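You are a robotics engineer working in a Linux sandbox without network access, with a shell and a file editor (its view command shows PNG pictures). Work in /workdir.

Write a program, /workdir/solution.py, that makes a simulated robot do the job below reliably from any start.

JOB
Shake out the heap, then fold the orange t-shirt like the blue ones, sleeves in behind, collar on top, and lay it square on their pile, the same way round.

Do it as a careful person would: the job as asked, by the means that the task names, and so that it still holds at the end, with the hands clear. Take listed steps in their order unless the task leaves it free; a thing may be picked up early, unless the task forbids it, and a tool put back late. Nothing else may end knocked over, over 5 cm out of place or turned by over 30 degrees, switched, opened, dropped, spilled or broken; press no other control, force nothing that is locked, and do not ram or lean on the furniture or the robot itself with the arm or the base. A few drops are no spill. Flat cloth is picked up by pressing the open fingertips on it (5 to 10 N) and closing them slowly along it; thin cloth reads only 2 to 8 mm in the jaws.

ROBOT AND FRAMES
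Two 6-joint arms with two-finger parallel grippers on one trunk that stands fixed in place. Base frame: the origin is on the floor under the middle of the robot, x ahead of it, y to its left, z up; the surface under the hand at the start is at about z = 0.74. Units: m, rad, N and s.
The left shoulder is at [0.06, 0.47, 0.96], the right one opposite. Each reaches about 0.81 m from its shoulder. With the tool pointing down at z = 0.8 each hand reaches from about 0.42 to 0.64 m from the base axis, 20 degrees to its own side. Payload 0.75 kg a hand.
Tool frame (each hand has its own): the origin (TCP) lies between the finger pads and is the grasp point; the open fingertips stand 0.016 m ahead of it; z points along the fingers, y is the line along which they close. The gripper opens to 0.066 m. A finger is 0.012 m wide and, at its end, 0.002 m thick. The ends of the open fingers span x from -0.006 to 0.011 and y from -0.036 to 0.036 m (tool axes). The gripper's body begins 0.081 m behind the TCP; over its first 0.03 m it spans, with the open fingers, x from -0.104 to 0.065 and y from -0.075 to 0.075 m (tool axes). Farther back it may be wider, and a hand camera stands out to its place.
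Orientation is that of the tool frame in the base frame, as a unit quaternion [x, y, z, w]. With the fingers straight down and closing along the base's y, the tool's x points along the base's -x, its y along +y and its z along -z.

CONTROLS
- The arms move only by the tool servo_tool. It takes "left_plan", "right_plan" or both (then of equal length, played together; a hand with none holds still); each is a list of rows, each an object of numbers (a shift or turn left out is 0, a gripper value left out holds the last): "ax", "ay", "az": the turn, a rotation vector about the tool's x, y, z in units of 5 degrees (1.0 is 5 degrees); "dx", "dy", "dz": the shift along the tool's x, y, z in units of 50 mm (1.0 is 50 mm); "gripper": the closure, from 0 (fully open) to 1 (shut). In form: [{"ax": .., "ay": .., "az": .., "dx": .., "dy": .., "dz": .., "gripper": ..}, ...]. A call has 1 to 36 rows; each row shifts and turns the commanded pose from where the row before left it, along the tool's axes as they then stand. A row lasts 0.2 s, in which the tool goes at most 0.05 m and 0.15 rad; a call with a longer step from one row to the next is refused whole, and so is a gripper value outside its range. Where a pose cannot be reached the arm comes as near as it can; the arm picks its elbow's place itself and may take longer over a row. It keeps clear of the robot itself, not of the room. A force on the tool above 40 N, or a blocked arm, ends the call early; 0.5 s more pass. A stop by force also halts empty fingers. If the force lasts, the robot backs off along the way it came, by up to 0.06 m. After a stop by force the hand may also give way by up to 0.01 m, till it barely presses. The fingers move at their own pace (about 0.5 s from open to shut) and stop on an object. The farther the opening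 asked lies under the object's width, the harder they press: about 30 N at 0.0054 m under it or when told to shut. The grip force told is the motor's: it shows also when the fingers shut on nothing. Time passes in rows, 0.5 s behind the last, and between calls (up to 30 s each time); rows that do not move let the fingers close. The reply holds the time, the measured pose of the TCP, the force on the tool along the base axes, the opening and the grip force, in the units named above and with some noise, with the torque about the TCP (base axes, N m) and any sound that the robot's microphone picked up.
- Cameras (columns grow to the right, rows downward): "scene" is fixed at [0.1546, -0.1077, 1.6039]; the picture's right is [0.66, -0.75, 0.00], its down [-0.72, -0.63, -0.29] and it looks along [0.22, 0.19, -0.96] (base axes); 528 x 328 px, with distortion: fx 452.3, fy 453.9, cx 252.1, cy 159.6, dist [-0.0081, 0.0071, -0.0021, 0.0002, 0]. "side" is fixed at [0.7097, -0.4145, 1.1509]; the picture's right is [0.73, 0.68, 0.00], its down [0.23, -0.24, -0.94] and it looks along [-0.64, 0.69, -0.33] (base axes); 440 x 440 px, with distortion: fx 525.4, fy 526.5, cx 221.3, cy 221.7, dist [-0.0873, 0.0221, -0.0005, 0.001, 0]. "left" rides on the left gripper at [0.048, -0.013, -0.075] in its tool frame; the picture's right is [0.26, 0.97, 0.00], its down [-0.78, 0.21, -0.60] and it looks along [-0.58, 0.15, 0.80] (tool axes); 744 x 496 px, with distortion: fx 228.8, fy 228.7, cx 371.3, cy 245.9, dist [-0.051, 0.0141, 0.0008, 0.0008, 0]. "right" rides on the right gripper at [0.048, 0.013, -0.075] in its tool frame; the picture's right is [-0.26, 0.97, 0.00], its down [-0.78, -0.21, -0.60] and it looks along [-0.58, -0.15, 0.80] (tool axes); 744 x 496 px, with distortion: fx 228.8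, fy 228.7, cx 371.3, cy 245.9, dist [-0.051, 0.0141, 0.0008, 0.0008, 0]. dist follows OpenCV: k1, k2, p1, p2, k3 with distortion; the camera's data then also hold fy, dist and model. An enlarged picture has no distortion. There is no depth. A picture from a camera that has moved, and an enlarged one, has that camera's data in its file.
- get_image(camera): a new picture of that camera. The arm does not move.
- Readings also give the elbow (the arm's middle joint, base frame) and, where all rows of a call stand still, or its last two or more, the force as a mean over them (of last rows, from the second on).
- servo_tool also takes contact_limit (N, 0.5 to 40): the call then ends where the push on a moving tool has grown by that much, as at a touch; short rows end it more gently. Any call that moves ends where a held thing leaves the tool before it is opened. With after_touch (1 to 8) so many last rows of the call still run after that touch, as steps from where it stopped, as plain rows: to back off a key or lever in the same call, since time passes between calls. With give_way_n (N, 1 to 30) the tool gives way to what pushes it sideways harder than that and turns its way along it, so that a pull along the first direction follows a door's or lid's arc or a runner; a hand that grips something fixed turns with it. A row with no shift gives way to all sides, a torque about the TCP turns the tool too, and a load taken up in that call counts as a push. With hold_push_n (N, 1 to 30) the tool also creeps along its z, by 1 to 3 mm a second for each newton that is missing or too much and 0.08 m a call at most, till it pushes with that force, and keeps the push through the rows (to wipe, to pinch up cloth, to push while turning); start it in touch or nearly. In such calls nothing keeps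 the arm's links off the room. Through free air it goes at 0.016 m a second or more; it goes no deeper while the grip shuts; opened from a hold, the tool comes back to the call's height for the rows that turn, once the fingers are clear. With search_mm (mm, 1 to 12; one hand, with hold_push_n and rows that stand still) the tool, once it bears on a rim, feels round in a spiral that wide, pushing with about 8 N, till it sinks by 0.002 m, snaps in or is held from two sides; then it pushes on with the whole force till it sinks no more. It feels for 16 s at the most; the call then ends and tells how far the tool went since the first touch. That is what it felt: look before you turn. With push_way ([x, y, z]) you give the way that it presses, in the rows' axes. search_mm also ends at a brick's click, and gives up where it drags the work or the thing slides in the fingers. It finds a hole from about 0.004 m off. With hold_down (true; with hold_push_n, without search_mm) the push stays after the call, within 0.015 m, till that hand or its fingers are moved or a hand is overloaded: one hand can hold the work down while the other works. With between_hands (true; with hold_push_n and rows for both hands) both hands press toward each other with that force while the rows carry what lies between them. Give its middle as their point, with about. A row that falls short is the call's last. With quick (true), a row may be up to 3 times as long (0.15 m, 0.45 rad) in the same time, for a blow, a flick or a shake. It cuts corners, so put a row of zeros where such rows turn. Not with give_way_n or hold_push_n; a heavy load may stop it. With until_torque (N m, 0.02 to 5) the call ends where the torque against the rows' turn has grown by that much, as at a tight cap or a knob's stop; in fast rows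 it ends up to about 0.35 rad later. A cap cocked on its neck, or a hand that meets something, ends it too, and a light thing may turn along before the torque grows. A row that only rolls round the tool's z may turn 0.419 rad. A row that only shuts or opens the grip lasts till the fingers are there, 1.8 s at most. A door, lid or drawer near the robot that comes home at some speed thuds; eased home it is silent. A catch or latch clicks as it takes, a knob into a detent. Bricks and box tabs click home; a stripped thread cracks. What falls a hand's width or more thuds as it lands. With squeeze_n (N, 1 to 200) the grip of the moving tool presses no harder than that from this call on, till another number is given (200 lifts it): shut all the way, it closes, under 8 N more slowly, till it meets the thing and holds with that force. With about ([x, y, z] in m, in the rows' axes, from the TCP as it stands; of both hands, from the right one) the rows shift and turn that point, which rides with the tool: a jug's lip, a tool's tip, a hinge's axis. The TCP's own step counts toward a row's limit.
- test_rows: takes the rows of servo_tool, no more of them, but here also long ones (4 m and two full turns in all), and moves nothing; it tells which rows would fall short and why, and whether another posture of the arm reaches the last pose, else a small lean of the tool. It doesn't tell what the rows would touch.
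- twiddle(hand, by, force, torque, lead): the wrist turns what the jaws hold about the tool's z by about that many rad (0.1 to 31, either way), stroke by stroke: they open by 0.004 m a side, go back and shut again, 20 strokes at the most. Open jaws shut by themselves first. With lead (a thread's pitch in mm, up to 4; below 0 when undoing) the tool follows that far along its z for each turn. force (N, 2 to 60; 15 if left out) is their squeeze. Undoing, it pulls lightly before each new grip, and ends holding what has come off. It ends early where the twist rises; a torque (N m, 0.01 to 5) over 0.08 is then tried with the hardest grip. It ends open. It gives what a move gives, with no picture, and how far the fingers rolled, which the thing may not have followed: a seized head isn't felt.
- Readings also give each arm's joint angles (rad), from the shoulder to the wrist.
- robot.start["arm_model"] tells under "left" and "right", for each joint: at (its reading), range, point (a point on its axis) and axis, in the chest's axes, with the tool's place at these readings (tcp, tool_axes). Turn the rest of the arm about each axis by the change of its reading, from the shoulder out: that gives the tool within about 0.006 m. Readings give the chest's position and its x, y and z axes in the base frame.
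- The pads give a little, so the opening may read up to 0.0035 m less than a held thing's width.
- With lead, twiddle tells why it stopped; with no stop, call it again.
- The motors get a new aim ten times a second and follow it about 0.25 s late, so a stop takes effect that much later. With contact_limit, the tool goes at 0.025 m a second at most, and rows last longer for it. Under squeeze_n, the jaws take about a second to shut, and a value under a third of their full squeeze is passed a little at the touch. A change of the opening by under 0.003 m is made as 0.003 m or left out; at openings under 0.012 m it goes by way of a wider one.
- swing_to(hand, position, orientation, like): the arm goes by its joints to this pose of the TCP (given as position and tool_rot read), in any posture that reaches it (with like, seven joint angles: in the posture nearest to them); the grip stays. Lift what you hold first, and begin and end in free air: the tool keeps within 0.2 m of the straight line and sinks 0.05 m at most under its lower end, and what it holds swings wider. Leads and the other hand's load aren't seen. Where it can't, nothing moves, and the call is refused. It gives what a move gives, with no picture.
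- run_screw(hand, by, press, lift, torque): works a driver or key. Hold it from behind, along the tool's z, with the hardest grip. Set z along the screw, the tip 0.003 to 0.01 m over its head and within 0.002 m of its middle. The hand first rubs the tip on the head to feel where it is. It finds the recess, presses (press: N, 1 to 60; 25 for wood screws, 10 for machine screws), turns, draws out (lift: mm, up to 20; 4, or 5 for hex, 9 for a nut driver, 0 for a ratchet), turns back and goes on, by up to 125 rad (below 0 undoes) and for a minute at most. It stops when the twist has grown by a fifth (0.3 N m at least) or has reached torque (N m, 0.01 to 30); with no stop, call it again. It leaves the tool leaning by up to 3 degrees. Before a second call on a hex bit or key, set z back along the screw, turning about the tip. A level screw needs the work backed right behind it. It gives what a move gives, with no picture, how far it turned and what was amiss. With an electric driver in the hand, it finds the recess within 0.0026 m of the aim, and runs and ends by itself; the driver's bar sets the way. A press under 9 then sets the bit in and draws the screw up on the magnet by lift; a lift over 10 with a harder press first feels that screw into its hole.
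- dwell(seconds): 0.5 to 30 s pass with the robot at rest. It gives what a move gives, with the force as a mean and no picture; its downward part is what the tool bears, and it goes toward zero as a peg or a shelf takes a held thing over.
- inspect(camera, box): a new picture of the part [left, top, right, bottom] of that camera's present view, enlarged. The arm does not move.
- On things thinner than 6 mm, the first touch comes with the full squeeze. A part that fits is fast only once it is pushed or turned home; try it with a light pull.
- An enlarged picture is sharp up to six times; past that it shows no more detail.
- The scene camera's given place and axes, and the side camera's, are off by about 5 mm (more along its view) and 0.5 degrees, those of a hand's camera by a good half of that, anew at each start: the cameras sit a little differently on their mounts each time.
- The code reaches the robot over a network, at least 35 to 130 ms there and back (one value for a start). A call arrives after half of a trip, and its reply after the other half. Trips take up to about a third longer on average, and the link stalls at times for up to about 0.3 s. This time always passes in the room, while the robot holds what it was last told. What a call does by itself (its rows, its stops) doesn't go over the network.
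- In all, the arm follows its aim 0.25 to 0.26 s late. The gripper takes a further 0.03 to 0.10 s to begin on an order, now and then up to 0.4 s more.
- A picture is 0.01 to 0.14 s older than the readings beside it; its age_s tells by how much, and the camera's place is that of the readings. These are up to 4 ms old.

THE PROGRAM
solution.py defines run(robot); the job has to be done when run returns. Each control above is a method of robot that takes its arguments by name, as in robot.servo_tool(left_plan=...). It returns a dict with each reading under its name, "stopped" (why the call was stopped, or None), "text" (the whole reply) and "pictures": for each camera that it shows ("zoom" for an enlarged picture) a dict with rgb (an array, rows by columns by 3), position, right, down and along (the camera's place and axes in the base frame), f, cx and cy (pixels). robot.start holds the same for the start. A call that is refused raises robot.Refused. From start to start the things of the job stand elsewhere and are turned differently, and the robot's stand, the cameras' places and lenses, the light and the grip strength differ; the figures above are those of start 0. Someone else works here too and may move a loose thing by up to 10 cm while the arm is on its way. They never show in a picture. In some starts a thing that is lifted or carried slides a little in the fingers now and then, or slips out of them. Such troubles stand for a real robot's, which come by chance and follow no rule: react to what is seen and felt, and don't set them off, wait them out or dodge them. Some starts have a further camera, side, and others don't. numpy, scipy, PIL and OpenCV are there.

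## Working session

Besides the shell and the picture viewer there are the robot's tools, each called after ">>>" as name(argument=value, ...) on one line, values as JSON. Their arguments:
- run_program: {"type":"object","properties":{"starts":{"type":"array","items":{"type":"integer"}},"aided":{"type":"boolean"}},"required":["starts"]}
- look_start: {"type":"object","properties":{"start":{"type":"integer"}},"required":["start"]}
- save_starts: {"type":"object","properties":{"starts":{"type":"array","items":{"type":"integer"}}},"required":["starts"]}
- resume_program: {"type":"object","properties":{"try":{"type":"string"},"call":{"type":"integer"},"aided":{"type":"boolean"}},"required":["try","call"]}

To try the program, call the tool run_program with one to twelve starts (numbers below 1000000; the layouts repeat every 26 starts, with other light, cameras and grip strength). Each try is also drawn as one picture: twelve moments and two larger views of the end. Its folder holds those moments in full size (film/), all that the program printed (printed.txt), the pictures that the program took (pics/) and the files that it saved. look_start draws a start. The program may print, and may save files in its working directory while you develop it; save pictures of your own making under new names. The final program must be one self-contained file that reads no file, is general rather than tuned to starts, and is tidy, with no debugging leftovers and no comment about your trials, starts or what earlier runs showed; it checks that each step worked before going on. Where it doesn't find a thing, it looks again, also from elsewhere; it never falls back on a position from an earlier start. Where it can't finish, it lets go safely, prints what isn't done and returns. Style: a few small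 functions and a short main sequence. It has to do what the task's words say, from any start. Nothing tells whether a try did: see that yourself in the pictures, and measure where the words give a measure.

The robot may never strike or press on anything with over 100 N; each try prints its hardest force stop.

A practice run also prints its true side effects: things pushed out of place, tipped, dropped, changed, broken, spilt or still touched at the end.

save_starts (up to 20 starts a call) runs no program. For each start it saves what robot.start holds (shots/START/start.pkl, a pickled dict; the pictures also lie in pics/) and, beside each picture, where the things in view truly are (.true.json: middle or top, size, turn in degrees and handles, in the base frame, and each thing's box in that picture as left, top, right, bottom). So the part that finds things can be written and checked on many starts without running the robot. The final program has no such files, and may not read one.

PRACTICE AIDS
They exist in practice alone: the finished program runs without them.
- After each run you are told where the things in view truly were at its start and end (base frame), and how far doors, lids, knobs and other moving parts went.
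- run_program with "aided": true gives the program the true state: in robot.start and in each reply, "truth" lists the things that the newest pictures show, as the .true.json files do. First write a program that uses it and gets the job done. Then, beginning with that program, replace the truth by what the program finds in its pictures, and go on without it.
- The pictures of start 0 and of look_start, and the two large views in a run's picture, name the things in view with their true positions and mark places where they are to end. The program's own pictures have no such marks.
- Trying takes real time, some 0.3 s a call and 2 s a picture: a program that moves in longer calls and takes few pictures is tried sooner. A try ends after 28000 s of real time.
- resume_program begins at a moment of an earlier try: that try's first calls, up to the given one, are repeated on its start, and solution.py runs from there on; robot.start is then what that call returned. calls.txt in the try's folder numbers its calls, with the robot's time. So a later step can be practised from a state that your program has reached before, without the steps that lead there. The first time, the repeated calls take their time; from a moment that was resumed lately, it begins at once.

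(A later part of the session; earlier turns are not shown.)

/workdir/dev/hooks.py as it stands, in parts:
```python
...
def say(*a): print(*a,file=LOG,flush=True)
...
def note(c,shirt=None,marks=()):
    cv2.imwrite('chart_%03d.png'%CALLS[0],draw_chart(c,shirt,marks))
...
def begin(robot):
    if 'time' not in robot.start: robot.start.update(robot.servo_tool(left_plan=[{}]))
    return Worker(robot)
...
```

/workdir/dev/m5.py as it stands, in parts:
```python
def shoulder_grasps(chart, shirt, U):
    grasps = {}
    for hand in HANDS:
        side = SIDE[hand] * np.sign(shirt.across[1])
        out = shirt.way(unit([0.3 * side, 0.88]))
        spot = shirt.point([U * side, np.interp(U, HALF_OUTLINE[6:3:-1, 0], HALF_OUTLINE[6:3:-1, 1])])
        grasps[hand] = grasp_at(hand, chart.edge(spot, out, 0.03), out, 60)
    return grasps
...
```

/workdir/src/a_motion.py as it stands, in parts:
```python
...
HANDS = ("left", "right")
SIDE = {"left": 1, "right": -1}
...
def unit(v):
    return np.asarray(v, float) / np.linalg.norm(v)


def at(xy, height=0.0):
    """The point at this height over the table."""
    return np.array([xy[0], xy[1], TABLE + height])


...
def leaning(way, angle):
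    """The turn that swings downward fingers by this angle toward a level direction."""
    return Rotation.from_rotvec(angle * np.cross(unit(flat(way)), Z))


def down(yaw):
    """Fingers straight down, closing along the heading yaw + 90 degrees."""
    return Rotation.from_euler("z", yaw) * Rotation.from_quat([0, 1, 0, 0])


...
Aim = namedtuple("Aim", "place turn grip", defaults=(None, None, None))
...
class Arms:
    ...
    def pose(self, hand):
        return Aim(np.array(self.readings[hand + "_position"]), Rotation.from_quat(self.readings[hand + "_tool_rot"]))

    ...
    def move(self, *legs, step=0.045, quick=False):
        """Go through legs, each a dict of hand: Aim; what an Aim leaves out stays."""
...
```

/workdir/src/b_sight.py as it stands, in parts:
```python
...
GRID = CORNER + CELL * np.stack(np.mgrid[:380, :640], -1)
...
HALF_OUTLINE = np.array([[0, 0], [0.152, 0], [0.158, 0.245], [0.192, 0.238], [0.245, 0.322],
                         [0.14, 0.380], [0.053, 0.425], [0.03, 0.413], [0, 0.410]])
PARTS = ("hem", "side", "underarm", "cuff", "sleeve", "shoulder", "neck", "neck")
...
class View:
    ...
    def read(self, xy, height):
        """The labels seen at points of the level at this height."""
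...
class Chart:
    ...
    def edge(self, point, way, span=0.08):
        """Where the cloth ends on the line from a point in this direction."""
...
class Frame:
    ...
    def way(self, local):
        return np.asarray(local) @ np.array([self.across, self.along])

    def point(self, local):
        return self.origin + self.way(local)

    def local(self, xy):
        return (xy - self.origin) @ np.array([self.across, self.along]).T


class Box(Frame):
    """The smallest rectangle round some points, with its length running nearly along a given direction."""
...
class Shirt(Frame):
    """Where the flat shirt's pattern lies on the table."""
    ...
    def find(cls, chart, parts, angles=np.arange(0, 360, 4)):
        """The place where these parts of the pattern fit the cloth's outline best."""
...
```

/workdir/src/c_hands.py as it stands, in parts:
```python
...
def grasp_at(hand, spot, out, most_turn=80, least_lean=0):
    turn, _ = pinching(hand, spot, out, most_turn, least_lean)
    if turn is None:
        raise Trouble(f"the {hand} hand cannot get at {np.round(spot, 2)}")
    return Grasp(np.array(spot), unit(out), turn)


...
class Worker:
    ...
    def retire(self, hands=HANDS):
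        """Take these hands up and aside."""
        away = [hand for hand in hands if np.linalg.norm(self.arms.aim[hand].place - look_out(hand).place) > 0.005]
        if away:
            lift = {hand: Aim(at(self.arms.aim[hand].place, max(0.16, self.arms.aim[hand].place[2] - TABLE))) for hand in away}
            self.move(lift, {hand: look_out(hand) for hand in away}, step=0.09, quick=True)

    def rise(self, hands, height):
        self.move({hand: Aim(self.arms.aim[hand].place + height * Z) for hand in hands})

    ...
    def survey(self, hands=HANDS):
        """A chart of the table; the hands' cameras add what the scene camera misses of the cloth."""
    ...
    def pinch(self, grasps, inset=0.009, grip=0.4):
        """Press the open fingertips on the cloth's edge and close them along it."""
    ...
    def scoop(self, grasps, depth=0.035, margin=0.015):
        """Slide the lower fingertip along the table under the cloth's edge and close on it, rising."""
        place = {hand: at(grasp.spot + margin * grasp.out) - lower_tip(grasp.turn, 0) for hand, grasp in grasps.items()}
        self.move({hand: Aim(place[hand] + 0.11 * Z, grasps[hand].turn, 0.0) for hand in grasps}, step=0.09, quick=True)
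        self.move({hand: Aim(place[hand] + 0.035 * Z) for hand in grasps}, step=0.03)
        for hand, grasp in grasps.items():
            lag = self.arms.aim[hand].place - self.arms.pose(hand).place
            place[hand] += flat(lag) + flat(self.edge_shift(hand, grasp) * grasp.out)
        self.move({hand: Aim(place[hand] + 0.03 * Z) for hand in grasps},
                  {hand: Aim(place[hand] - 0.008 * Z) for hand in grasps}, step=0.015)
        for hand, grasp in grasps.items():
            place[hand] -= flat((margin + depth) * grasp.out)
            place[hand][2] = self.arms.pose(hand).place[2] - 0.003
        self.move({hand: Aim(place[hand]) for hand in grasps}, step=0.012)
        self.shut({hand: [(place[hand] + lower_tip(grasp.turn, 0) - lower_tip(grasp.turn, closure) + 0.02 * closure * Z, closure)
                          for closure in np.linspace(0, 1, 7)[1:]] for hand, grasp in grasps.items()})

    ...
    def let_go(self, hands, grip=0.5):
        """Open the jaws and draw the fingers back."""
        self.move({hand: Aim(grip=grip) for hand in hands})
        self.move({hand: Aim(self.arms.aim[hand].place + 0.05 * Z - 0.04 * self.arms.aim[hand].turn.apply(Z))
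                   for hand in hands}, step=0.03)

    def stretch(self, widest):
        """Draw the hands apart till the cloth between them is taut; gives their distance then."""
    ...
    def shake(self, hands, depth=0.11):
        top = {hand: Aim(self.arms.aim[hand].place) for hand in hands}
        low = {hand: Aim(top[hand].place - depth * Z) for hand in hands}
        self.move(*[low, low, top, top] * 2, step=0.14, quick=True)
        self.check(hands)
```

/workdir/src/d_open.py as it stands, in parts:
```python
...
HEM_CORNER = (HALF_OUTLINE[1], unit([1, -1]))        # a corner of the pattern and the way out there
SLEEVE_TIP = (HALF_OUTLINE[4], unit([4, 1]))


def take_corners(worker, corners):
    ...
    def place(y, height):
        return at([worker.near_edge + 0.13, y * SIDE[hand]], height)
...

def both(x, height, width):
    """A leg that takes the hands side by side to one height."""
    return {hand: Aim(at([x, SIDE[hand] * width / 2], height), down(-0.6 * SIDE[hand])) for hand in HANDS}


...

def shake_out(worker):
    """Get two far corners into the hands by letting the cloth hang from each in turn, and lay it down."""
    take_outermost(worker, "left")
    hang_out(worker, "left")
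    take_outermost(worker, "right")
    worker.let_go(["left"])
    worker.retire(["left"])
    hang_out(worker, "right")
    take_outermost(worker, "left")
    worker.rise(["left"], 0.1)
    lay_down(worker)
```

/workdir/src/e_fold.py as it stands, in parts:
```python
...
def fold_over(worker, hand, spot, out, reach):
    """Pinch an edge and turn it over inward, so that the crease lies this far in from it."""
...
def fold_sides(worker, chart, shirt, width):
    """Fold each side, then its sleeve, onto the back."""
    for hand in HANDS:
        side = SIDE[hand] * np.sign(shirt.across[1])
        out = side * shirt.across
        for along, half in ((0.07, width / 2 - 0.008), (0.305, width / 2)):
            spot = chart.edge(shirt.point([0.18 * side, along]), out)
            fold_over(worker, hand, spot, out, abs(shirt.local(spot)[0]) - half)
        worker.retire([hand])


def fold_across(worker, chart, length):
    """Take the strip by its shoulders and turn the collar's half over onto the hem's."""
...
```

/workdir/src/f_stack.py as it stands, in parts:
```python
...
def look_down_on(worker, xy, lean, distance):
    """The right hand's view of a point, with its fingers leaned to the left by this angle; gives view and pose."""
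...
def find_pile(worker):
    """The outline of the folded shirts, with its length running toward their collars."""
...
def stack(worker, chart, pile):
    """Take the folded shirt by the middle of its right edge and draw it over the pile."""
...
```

View /workdir/t.png

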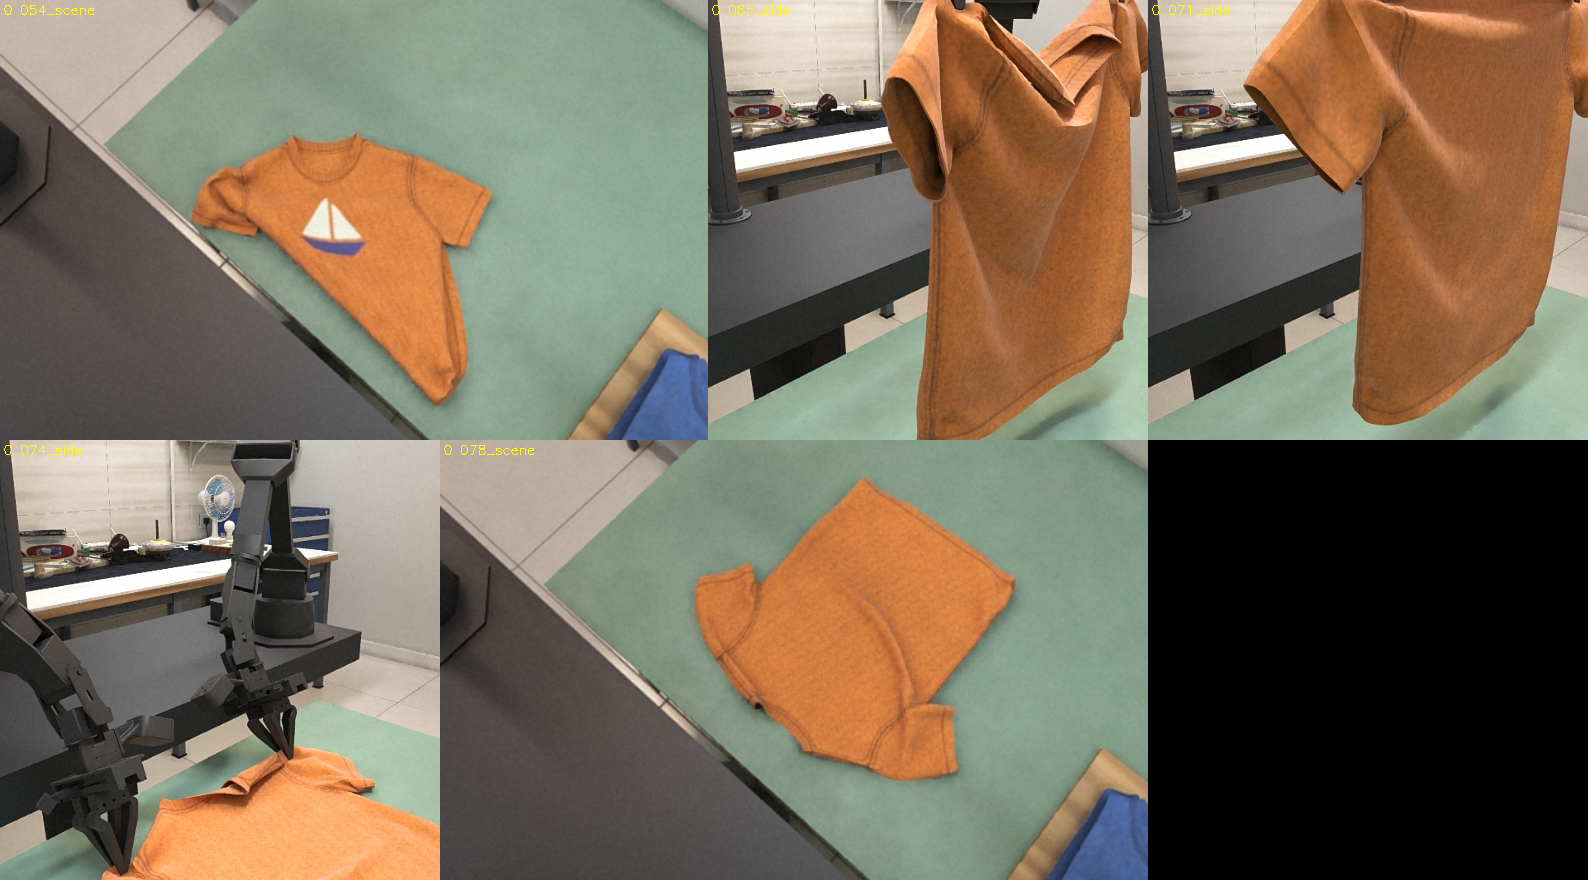

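```bash
cd /workdir; tail -3 runs/028_start0/calls.txt; python3 - <<'E'
p='src/c_hands.py'; s=open(p).read()
s=s.replace("place[hand][2] = self.arms.pose(hand).place[2] - 0.003\n        self.move({hand: Aim(place[hand]) for hand in grasps}, step=0.012)",
"place[hand][2] = self.arms.pose(hand).place[2] + 0.006\n        self.move({hand: Aim(np.r_[self.arms.aim[hand].place[:2], place[hand][2] - 0.005]) for hand in grasps},\n                  {hand: Aim(place[hand]) for hand in grasps}, step=0.012)")
s=s.replace("+ 0.02 * closure * Z, closure)","+ 0.012 * closure * Z, closure)")
open(p,'w').write(s)
p='src/d_open.py'; s=open(p).read()
s=s.replace('''def both(x, height, width):
    """A leg that takes the hands side by side to one height."""
    return {hand: Aim(at([x, SIDE[hand] * width / 2], height), down(-0.6 * SIDE[hand])) for hand in HANDS}
''','''def both(x, height, width, yaw=0.6, lean=0.0):
    """A leg that takes the hands side by side to one height, each turned inward by this yaw."""
    return {hand: Aim(at([x, SIDE[hand] * width / 2], height), leaning(X, lean) * down(-yaw * SIDE[hand])) for hand in HANDS}
''')
s=s.replace('''def shake_out(worker):''','''def shoulder_grasps(chart, shirt):
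    grasps = {}
    for hand in HANDS:
        mirror = [SIDE[hand] * np.sign(shirt.across[1]), 1]
        out = shirt.way(SHOULDER[1] * mirror)
        grasps[hand] = grasp_at(hand, chart.edge(shirt.point(SHOULDER[0] * mirror), out, 0.03), out, 50)
    return grasps


def lay_flat(worker, grasps):
    """Hang the shirt up by its shoulders, shake it and lay it down toward the robot."""
    def leg(x, height):
        return both(x, height, width, np.pi / 2, 0.5)
    worker.pinch(grasps)
    worker.rise(HANDS, 0.08)
    width = 0.26
    worker.move(leg(0.46, 0.46))
    width = worker.stretch(0.4) - 0.008
    worker.shake(HANDS, 0.05)
    end = max(0.285, worker.near_edge + 0.04)
    worker.move(leg(end + 0.42, 0.42), leg(end + 0.39, 0.35), leg(end + 0.16, 0.13), leg(end + 0.05, 0.055), leg(end, 0.025), step=0.04)
    worker.let_go(HANDS)


def shake_out(worker):''')
s=s.replace('''SLEEVE_TIP = (HALF_OUTLINE[4], unit([4, 1]))
''','''SLEEVE_TIP = (HALF_OUTLINE[4], unit([4, 1]))
SHOULDER = (np.array([0.15, 0.375]), unit([1, 3]))
''')
open(p,'w').write(s)
p='src/e_fold.py'; s=open(p).read()
old=s[s.index("        for along, half in"):s.index("        worker.retire([hand])")]
new='''        for point, half in (((0.15, 0.07), width / 2 - 0.008), ((0.22, 0.285), width / 2)):
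            spot = chart.edge(shirt.point(np.multiply(point, [side, 1])), out)
            fold_over(worker, hand, spot, out, abs(shirt.local(spot)[0]) - half)
'''
s=s.replace(old,new); open(p,'w').write(s)
E
cat > dev/m6.py <<'E'
def box(b): return np.round([*b.origin,np.degrees(b.angle),b.width,b.length],3).tolist()
def run(robot):
    w=begin(robot); w.near_edge=0.195
    try:
        chart=w.survey(); shirt=Shirt.find(chart,PARTS); note(chart,shirt)
        fold_sides(w,chart,shirt,0.189)
        chart=w.survey(); say('STRIP',box(Box(GRID[chart.cloth],0)))
        fold_across(w,chart,0.229)
        chart=w.survey(); say('PACKET',box(Box(GRID[chart.cloth],0)))
        pile=find_pile(w); say('PILE',box(pile))
        stack(w,chart,pile)
        look_down_on(w,pile.origin,0,0.25)
    except Trouble as e: say('TROUBLE',e)
E
./mk dev/m6.py
```

```text
63 88.1 s servo_tool
64 89.9 s servo_tool
65 90.0 s get_image
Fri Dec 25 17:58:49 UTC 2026
```

```bash
cd /workdir && wc -l src/*.py dev/*.py && cat src/a_motion.py && cat src/b_sight.py
```

```text
  189 src/a_motion.py
  280 src/b_sight.py
  159 src/c_hands.py
  113 src/d_open.py
   56 src/e_fold.py
   42 src/f_stack.py
   10 dev/draw.py
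   41 dev/e1.py
    8 dev/e10.py
   10 dev/e11.py
   20 dev/e12.py
   12 dev/e13.py
   20 dev/e14.py
   22 dev/e15.py
    7 dev/e16.py
   24 dev/e2.py
   49 dev/e3.py
    7 dev/e4.py
    7 dev/e5.py
   14 dev/e6.py
    9 dev/e7.py
   10 dev/e8.py
   14 dev/e9.py
   42 dev/hooks.py
   89 dev/lib0.py
   43 dev/lib1.py
   70 dev/lib2.py
   29 dev/lib3.py
   16 dev/lib4.py
   43 dev/lib5.py
   14 dev/lib6.py
   18 dev/m1.py
   16 dev/m2.py
   13 dev/m3.py
   28 dev/m4.py
   21 dev/m5.py
   13 dev/m6.py
    8 dev/off.py
   44 dev/pile_off.py
   18 dev/rect.py
   19 dev/see.py
    9 dev/sheet.py
   29 dev/topv.py
 1705 total
"""Shake out a heaped t-shirt, fold it like the ones on the pile and lay it on them."""
import copy
from collections import namedtuple

import cv2
import numpy as np
from scipy.ndimage import map_coordinates
from scipy.optimize import least_squares
from scipy.spatial.transform import Rotation

HANDS = ("left", "right")
SIDE = {"left": 1, "right": -1}
OTHER = {"left": "right", "right": "left"}
X, Y, Z = np.eye(3)
TABLE = 0.74                 # height of the table top
BEAM = 0.175                 # front of the beam that carries the arms
UPPER_ARM, FOREARM, HAND = 0.306, 0.300, 0.200
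TIPS = 0.016                 # fingertips ahead of the tool point
HALF_JAW = 0.034             # half of the full opening
EMPTY = 0.0007               # shut jaws that read less hold nothing


class Trouble(Exception):
    """A step did not work."""


# ---------------------------------------------------------------- geometry

def unit(v):
    return np.asarray(v, float) / np.linalg.norm(v)


def at(xy, height=0.0):
    """The point at this height over the table."""
    return np.array([xy[0], xy[1], TABLE + height])


def flat(v):
    return np.array([v[0], v[1], 0.0])


def heading(v):
    return np.arctan2(v[1], v[0])


def toward(angle):
    return np.array([np.cos(angle), np.sin(angle)])


def leftward(v):
    return np.array([-v[1], v[0]])


def leaning(way, angle):
    """The turn that swings downward fingers by this angle toward a level direction."""
    return Rotation.from_rotvec(angle * np.cross(unit(flat(way)), Z))


def down(yaw):
    """Fingers straight down, closing along the heading yaw + 90 degrees."""
    return Rotation.from_euler("z", yaw) * Rotation.from_quat([0, 1, 0, 0])


def shoulder(hand):
    return np.array([0.06, 0.47 * SIDE[hand], 0.96])


def arm_angles(hand, place, turn):
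    """Room left to the arm's limits (m), the forearm's frame and the three wrist angles."""
    wrist = place - HAND * turn.apply(Z) - shoulder(hand)
    span = np.linalg.norm(wrist)
    slope = np.arctan2(np.hypot(*wrist[:2]), wrist[2])
    bend = [np.arccos(np.clip((a * a + span * span - b * b) / (2 * a * span), -1, 1))
            for a, b in ((UPPER_ARM, FOREARM), (FOREARM, UPPER_ARM))]
    forearm = Rotation.from_euler("ZY", [heading(wrist), slope + bend[1]])
    m = (forearm.inv() * turn).as_matrix()
    roll, pitch, twist = np.arctan2(m[1, 2], m[0, 2]), np.arccos(m[2, 2]), np.arctan2(m[2, 1], -m[2, 0])
    room = min(0.6 - span, 0.2 * (1.419 - slope + bend[0]), 0.2 * (2.199 - pitch), 0.2 * (3.0 - abs(twist)))
    return room, forearm, (roll, pitch, twist)


def room(hand, place, turn):
    return arm_angles(hand, place, turn)[0]


def within_reach(hand, place, turn):
    """This orientation, with the fingers swung away from the shoulder as far as the reach asks."""
    line = unit(place - shoulder(hand))
    longest = leaning(line, -0.26).apply(line)
    swing = Rotation.align_vectors([longest], [turn.apply(Z)])[0].as_rotvec()
    for share in np.linspace(0, 1, 51):
        swung = Rotation.from_rotvec(share * swing) * turn
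        if room(hand, place, swung) > 0.006:
            return swung
    raise Trouble(f"the {hand} hand cannot reach {np.round(place, 2)}")


def pinching(hand, xy, across, most_turn=80, least_lean=0):
    """Orientation with both fingertips level at xy, closing as nearly along `across` as the arm can.

    Returns it with its awkwardness (rad), or (None, inf).
    """
    outward = heading(at(xy) - shoulder(hand))
    yaw = (heading(across) - outward) % np.pi - np.pi / 2 + outward
    choices = sorted((abs(lean) + 1.3 * abs(more), lean, more)
                     for lean in range(least_lean, 55, 3) for more in range(-most_turn, most_turn + 1, 10))
    for cost, lean, more in choices:
        way = yaw + np.radians(more)
        turn = leaning(toward(way), np.radians(lean)) * down(way)
        if all(room(hand, at(xy) - back * turn.apply(Z), turn) > 0.010 for back in (0.008, 0.07)):
            return turn, np.radians(cost)
    return None, np.inf


# ---------------------------------------------------------------- moving

Aim = namedtuple("Aim", "place turn grip", defaults=(None, None, None))


def between(first, last, share):
    """The pose at this share of the way between two poses."""
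    swing = (first.turn.inv() * last.turn).as_rotvec()
    return Aim(first.place + share * (last.place - first.place),
               first.turn * Rotation.from_rotvec(share * swing), last.grip)


class Arms:
    """Both arms: keeps track of the commanded poses and turns ways into rows."""

    def __init__(self, robot):
        self.robot = robot
        self.readings = robot.start
        self.aim = {hand: self.pose(hand) for hand in HANDS}

    def pose(self, hand):
        return Aim(np.array(self.readings[hand + "_position"]), Rotation.from_quat(self.readings[hand + "_tool_rot"]))

    def holds(self, hand):
        return EMPTY < self.readings[hand + "_opening"] < 0.02

    def gap(self):
        return np.linalg.norm(self.pose("left").place - self.pose("right").place)

    def move(self, *legs, step=0.045, quick=False):
        """Go through legs, each a dict of hand: Aim; what an Aim leaves out stays."""
        swing = 0.42 if quick else 0.14
        hands = [hand for hand in HANDS if any(hand in leg for leg in legs)]
        wanted = {hand: self.aim[hand] for hand in hands}
        poses = [wanted]
        for leg in legs:
            goal = {}
            for hand in hands:
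                place, turn, grip = leg.get(hand, Aim())
                goal[hand] = Aim(wanted[hand].place if place is None else np.array(place, float),
                                 wanted[hand].turn if turn is None else turn, grip)
            for pose in self.split(wanted, goal, step, swing):
                pose = {hand: aim._replace(turn=within_reach(hand, aim.place, aim.turn)) for hand, aim in pose.items()}
                poses += self.split(poses[-1], pose, step * 1.05, swing * 1.05)
            wanted = goal
        for first in range(0, len(poses) - 1, 36):
            self.play(poses[first:first + 37], quick)

    @staticmethod
    def split(first, last, step, swing):
        need = max(max(np.linalg.norm(last[hand].place - first[hand].place) / step,
                       (first[hand].turn.inv() * last[hand].turn).magnitude() / swing) for hand in first)
        count = max(1, int(np.ceil(need - 1e-6)))
        return [{hand: between(first[hand], last[hand], (i + 1) / count) for hand in first} for i in range(count)]

    def play(self, poses, quick):
        plans = {hand + "_plan": [] for hand in poses[0]}
        for before, after in zip(poses, poses[1:]):
            for hand, aim in after.items():
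                back = before[hand].turn.inv()
                values = [*back.apply(aim.place - before[hand].place) / 0.05,
                          *(back * aim.turn).as_rotvec(degrees=True) / 5]
                row = dict(zip(("dx", "dy", "dz", "ax", "ay", "az"), map(float, values)))
                if aim.grip is not None:
                    row["gripper"] = float(aim.grip)
                plans[hand + "_plan"].append(row)
        try:
            self.readings = self.robot.servo_tool(**plans, quick=quick)
        except self.robot.Refused as refusal:
            raise Trouble(f"a move was refused: {refusal}") from None
        why = self.readings["stopped"] or next((key for key in self.readings if "out of reach" in key), None)
        for hand, aim in poses[-1].items():
            self.aim[hand] = self.pose(hand) if why else aim._replace(grip=None)
        if why:
            raise Trouble(why)


# ---------------------------------------------------------------- seeing

UNKNOWN, GREEN, WOOD, ORANGE, BLUE, WHITE = range(6)
HUES = np.array([[0.03, 0.04], [-0.16, 0.14], [0.23, 0.34], [0.46, 0.50], [-0.25, -0.36]], "f4")  # ln R/G, ln G/B
CELL = 0.0025
CORNER = np.array([0.10, -0.90])
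GRID = CORNER + CELL * np.stack(np.mgrid[:380, :640], -1)

# Half of the flat shirt's outline (across from its middle, along from its hem), from the hem to the neck.
HALF_OUTLINE = np.array([[0, 0], [0.152, 0], [0.158, 0.245], [0.192, 0.238], [0.245, 0.322],
                         [0.14, 0.380], [0.053, 0.425], [0.03, 0.413], [0, 0.410]])
PARTS = ("hem", "side", "underarm", "cuff", "sleeve", "shoulder", "neck", "neck")
LENGTH = 0.425


def morph(mask, how, size):
    kernel = cv2.getStructuringElement(cv2.MORPH_ELLIPSE, (size, size))
    return cv2.morphologyEx(mask.astype("u1"), how, kernel) > 0


def biggest(mask):
    """The largest blob of a mask, with its holes filled."""
    blob = np.zeros(mask.shape, "u1")
    contours = cv2.findContours(mask.astype("u1"), cv2.RETR_EXTERNAL, cv2.CHAIN_APPROX_NONE)[0]
    if contours:
        cv2.drawContours(blob, [max(contours, key=cv2.contourArea)], 0, 1, -1)
    return blob > 0


def rim(inside, outside, reach=5):
    """The border cells of one mask that lie next to another."""
    return inside & ~morph(inside, cv2.MORPH_ERODE, 3) & morph(outside, cv2.MORPH_DILATE, reach)


def sample(field, xy):
    """A field over the table's grid, read at points."""
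    cells = ((np.asarray(xy) - CORNER) / CELL).reshape(-1, 2).T
    return map_coordinates(field.astype("f4"), cells, order=1, mode="nearest").reshape(np.shape(xy)[:-1])


def colours(rgb):
    """A label for each pixel, from its hue after balancing on the table's green."""
    smooth = cv2.GaussianBlur(rgb.astype("f4"), (0, 0), 0.8) + 4
    hue, light = np.log(smooth[..., :2] / smooth[..., 1:]), smooth.max(-1)
    green = (hue[..., 0] - 0.8 * hue[..., 1] < -0.15) & (hue[..., 1] > -0.05) & (light > 60)
    if green.mean() > 0.02:
        hue += HUES[GREEN] - np.median(hue[green], axis=0)
    labels = ((hue[..., None, :] - HUES) ** 2).sum(-1).argmin(-1).astype("u1")
    blend = morph(labels == ORANGE, cv2.MORPH_DILATE, 5) & ~morph(labels == WOOD, cv2.MORPH_OPEN, 5)
    labels[blend & (hue[..., 0] > 0.2)] = ORANGE
    labels[light < 45] = UNKNOWN
    if green.any():
        labels[(labels == UNKNOWN) & (light > 0.9 * np.median(light[green]))] = WHITE
    return labels


class View:
    """One picture, labelled, with the geometry of its camera."""

    def __init__(self, picture):
        self.labels = colours(picture["rgb"])
        self.place = np.array(picture["position"])
        self.axes = np.array([picture["right"], picture["down"], picture["along"]])
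        self.lens = np.array([[picture["f"], 0, picture["cx"]],
                              [0, picture.get("fy", picture["f"]), picture["cy"]], [0, 0, 1]])
        self.distortion = np.array(picture.get("dist", [0] * 5), float)

    def rays(self, mask, most=400):
        """Directions of up to so many of a mask's pixels."""
        pixels = np.argwhere(mask)[:, ::-1].astype(float)
        if not len(pixels):
            return np.zeros((0, 3))
        pixels = pixels[::1 + len(pixels) // most, None]
        seen = cv2.undistortPoints(pixels, self.lens, self.distortion)[:, 0]
        rays = np.c_[seen, np.ones(len(seen))] @ self.axes
        return rays[rays[:, 2] < -0.3 * np.linalg.norm(rays, axis=1)]

    def land(self, rays, height):
        """Where rays meet the level at this height over the table."""
        return (self.place + rays * ((TABLE + height - self.place[2]) / rays[:, 2:]))[:, :2]

    def read(self, xy, height):
        """The labels seen at points of the level at this height."""
        seen = (np.concatenate([xy, np.full(xy.shape[:-1] + (1,), TABLE + height)], -1) - self.place) @ self.axes.T
        slant = seen[..., :2] / np.maximum(seen[..., 2:], 1e-3)
        square = np.minimum((slant ** 2).sum(-1, keepdims=True), 9)
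        k1, k2 = self.distortion[:2]
        pixels = (slant * (1 + k1 * square + k2 * square ** 2) * self.lens.diagonal()[:2] + self.lens[:2, 2])
        pixels = np.clip(pixels, -9, 9999).astype("f4")
        return cv2.remap(self.labels, pixels[..., 0], pixels[..., 1], cv2.INTER_NEAREST)

    def turned(self, turn):
        """The same picture from a camera turned by this rotation vector."""
        view = copy.copy(self)
        view.axes = Rotation.from_rotvec(turn).apply(self.axes)
        return view


class Chart:
    """The table from above, pieced together from views; earlier views count first."""

    def __init__(self, views, height=0.004):
        self.labels = np.zeros(GRID.shape[:2], "u1")
        for view in views:
            fresh = view.read(GRID, height)
            vacant = morph(np.isin(self.labels, (UNKNOWN, WHITE)), cv2.MORPH_OPEN, 7) & (fresh != UNKNOWN)
            self.labels[vacant] = fresh[vacant]
        self.table = self.labels == GREEN
        self.cloth = biggest(morph(morph(self.labels == ORANGE, cv2.MORPH_OPEN, 3), cv2.MORPH_CLOSE, 3)) & ~self.table
        self.outline = GRID[rim(self.cloth, self.table, 7)]
        outside = cv2.distanceTransform((~self.cloth).astype("u1"), cv2.DIST_L2, 5)
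        inside = cv2.distanceTransform(self.cloth.astype("u1"), cv2.DIST_L2, 5)
        self.distance = CELL * np.where(self.cloth, 0.5 - inside, outside - 0.5)

    def area(self):
        return self.cloth.sum() * CELL ** 2

    def blind_side(self):
        """0 if the cloth's outline is seen all round, else 1 or -1 as more of it is missed on the left or right."""
        blind = GRID[rim(self.cloth, morph(np.isin(self.labels, (UNKNOWN, WHITE)) & ~self.cloth, cv2.MORPH_OPEN, 9))]
        return 0 if len(blind) < 5 else 1 if blind[:, 1].mean() > 0 else -1

    def near_edge(self):
        """Where the table begins in front of the robot."""
        ahead = morph(self.table | self.cloth, cv2.MORPH_OPEN, 9) & (np.abs(GRID[..., 1]) < 0.25)
        return np.median(GRID[ahead.argmax(0), 0, 0][ahead.any(0)])

    def shows_print(self):
        inner = self.distance < -0.01
        return (inner & np.isin(self.labels, (BLUE, WHITE))).sum() * CELL ** 2 > 6e-4

    def tip(self, way, near=None):
        """The point of the cloth's outline that lies farthest in this direction, of all or of those near a point."""
        outline = self.outline if near is None else self.outline[np.linalg.norm(self.outline - near, axis=1) < 0.06]
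        if len(outline) < 10:
            raise Trouble("the shirt is not where it should be")
        score = outline @ unit(way)
        best = outline[score > score.max() - 0.004]
        return best[np.argmin(np.linalg.norm(best - best.mean(0), axis=1))]

    def edge(self, point, way, span=0.08):
        """Where the cloth ends on the line from a point in this direction."""
        line = point + np.arange(-span, span, 0.001)[:, None] * way
        covered = np.nonzero(sample(self.distance, line) < 0)[0]
        if not len(covered):
            raise Trouble("the shirt is not where it should be")
        return line[covered[-1]]


def register(view, chart, guess):
    """The turn of a hand camera that lays the cloth's outline in its view onto a chart's."""
    rays = view.rays(rim(biggest(view.labels == ORANGE), view.labels == GREEN, 7))
    blind = morph(np.isin(chart.labels, (UNKNOWN, WHITE)) & ~chart.cloth, cv2.MORPH_OPEN, 7)
    blind = morph(blind, cv2.MORPH_DILATE, 9)
    turn = guess
    for scale in (0.015, 0.005, 0.003):
        shared = rays[sample(blind, view.land(Rotation.from_rotvec(turn).apply(rays), 0.004)) < 0.1] if len(rays) else rays
        if len(shared) < 40:
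            break

        def misfit(trial):
            spots = view.land(Rotation.from_rotvec(trial).apply(shared), 0.004)
            return np.r_[(sample(chart.distance, spots) + 0.001) / scale, (trial - guess) / 0.03]
        turn = least_squares(misfit, turn, loss="cauchy", x_scale=0.01, jac=slopes(misfit)).x
    return turn


def slopes(function, step=1e-3):
    """A Jacobian by differences that are wide enough for gridded fields."""
    return lambda x: np.stack([(function(x + d) - function(x - d)) / (2 * step) for d in step * np.eye(len(x))], 1)


def pattern():
    """Points along the flat shirt's outline, their outward normals and their parts' names."""
    points, normals, names = [], [], []
    for first, last, name in zip(HALF_OUTLINE, HALF_OUTLINE[1:], PARTS):
        count = int(np.linalg.norm(last - first) / 0.006)
        for mirror in ([1, 1], [-1, 1]):
            points += [(first + (last - first) * (i + 0.5) / count) * mirror for i in range(count)]
            normals += [-leftward(unit(last - first)) * mirror] * count
            names += [name] * count
    return np.array(points), np.array(normals), np.array(names)


class Frame:
    """A place and a direction on the table; local points are (to the right, along)."""

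    def __init__(self, origin, angle):
        self.origin, self.angle = np.array(origin), angle
        self.along = toward(angle)
        self.across = -leftward(self.along)

    def way(self, local):
        return np.asarray(local) @ np.array([self.across, self.along])

    def point(self, local):
        return self.origin + self.way(local)

    def local(self, xy):
        return (xy - self.origin) @ np.array([self.across, self.along]).T


class Box(Frame):
    """The smallest rectangle round some points, with its length running nearly along a given direction."""

    def __init__(self, points, angle):
        if len(points) < 20:
            raise Trouble("nothing is seen to measure")
        middle, _, turn = cv2.minAreaRect(points.astype("f4"))
        super().__init__(middle, angle + (np.radians(turn) - angle + np.pi / 4) % (np.pi / 2) - np.pi / 4)
        self.width, self.length = np.ptp(self.local(points), axis=0) + CELL


class Shirt(Frame):
    """Where the flat shirt's pattern lies on the table."""
    POINTS, NORMALS, NAMES = pattern()

    def match(self, chart, parts, side=0, slack=0.008):
        """The share of these parts' outline along which the cloth really ends."""
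        chosen = np.isin(self.NAMES, parts) & (self.POINTS[:, 0] * side >= 0)
        points, out = self.point(self.POINTS[chosen]), slack * self.way(self.NORMALS[chosen])
        return np.mean((sample(chart.distance, points - out) < 0) & (sample(chart.distance, points + out) > 0))

    def refined(self, chart, parts):
        chosen = self.POINTS[np.isin(self.NAMES, parts)]

        def misfit(trial):
            return sample(chart.distance, Shirt(trial[:2], trial[2]).point(chosen)) / 0.003
        found = least_squares(misfit, [*self.origin, self.angle], loss="cauchy", x_scale=0.01, jac=slopes(misfit)).x
        return Shirt(found[:2], found[2])

    @classmethod
    def find(cls, chart, parts, angles=np.arange(0, 360, 4)):
        """The place where these parts of the pattern fit the cloth's outline best."""
        chosen = np.isin(cls.NAMES, parts)
        middle = cls.POINTS[chosen].mean(0)
        sign = cv2.resize(np.clip(-chart.distance / 0.01, -1, 1).astype("f4"), None, fx=0.5, fy=0.5)
        best = (-np.inf, None)
        for angle in np.radians(angles):
            trial, kernel = cls([0, 0], angle), np.zeros((141, 141), "f4")
            for depth in (-0.01, 0.01):
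                cells = np.round(trial.way(cls.POINTS[chosen] + depth * cls.NORMALS[chosen] - middle) / (2 * CELL))
                np.add.at(kernel, tuple(cells.astype(int).T + 70), -np.sign(depth))
            score = cv2.filter2D(sign, -1, kernel, borderType=cv2.BORDER_REPLICATE)
            row, column = np.unravel_index(score.argmax(), score.shape)
            if score.max() > best[0]:
                best = (score.max(), cls(GRID[2 * row, 2 * column] - trial.way(middle), angle))
        return best[1].refined(chart, parts)


def board_rays(view):
    """Rays to the outline of the board under the pile."""
    blue = biggest(view.labels == BLUE)
    blob = biggest(morph(np.isin(view.labels, (WOOD, BLUE, ORANGE)), cv2.MORPH_CLOSE, 5) & morph(blue, cv2.MORPH_DILATE, 81))
    bare = morph(view.labels == WOOD, cv2.MORPH_DILATE, 3) & ~morph(view.labels == BLUE, cv2.MORPH_DILATE, 5)
    return view.rays(rim(blob, view.labels == GREEN) & bare)


def true_views(hand, views, poses):
    """Views of the pile's board, corrected for the errors of the wrist's joints so that they show one rectangle."""
    rays = [board_rays(view) for view in views]
    if min(map(len, rays)) < 60:
        raise Trouble("the pile's board is not in sight")
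    axes = []
    for pose in poses:
        forearm, tool = arm_angles(hand, pose.place, pose.turn)[1].apply(Z), pose.turn.apply(Z)
        axes.append(np.array([forearm, tool, unit(np.cross(forearm, tool))]))

    def misfit(trial):
        spots = np.vstack([view.land(Rotation.from_rotvec(trial[5:] @ joints).apply(seen), 0.006)
                           for view, seen, joints in zip(views, rays, axes)])
        outside = (np.abs(Frame(trial[:2], trial[2]).local(spots)) - trial[3:5]).max(1)
        return np.r_[outside / 0.002, trial[5:] / [0.02, 0.02, 0.003]]
    board = Box(views[0].land(rays[0], 0.006), 0)
    found = [*board.origin, board.angle, board.width / 2, board.length / 2, 0, 0, 0]
    for loss, scale in (("soft_l1", 3), ("cauchy", 1)):
        found = least_squares(misfit, found, loss=loss, f_scale=scale, x_scale=0.01).x
    return [view.turned(found[5:] @ joints) for view, joints in zip(views, axes)], Frame(found[:2], found[2])
```

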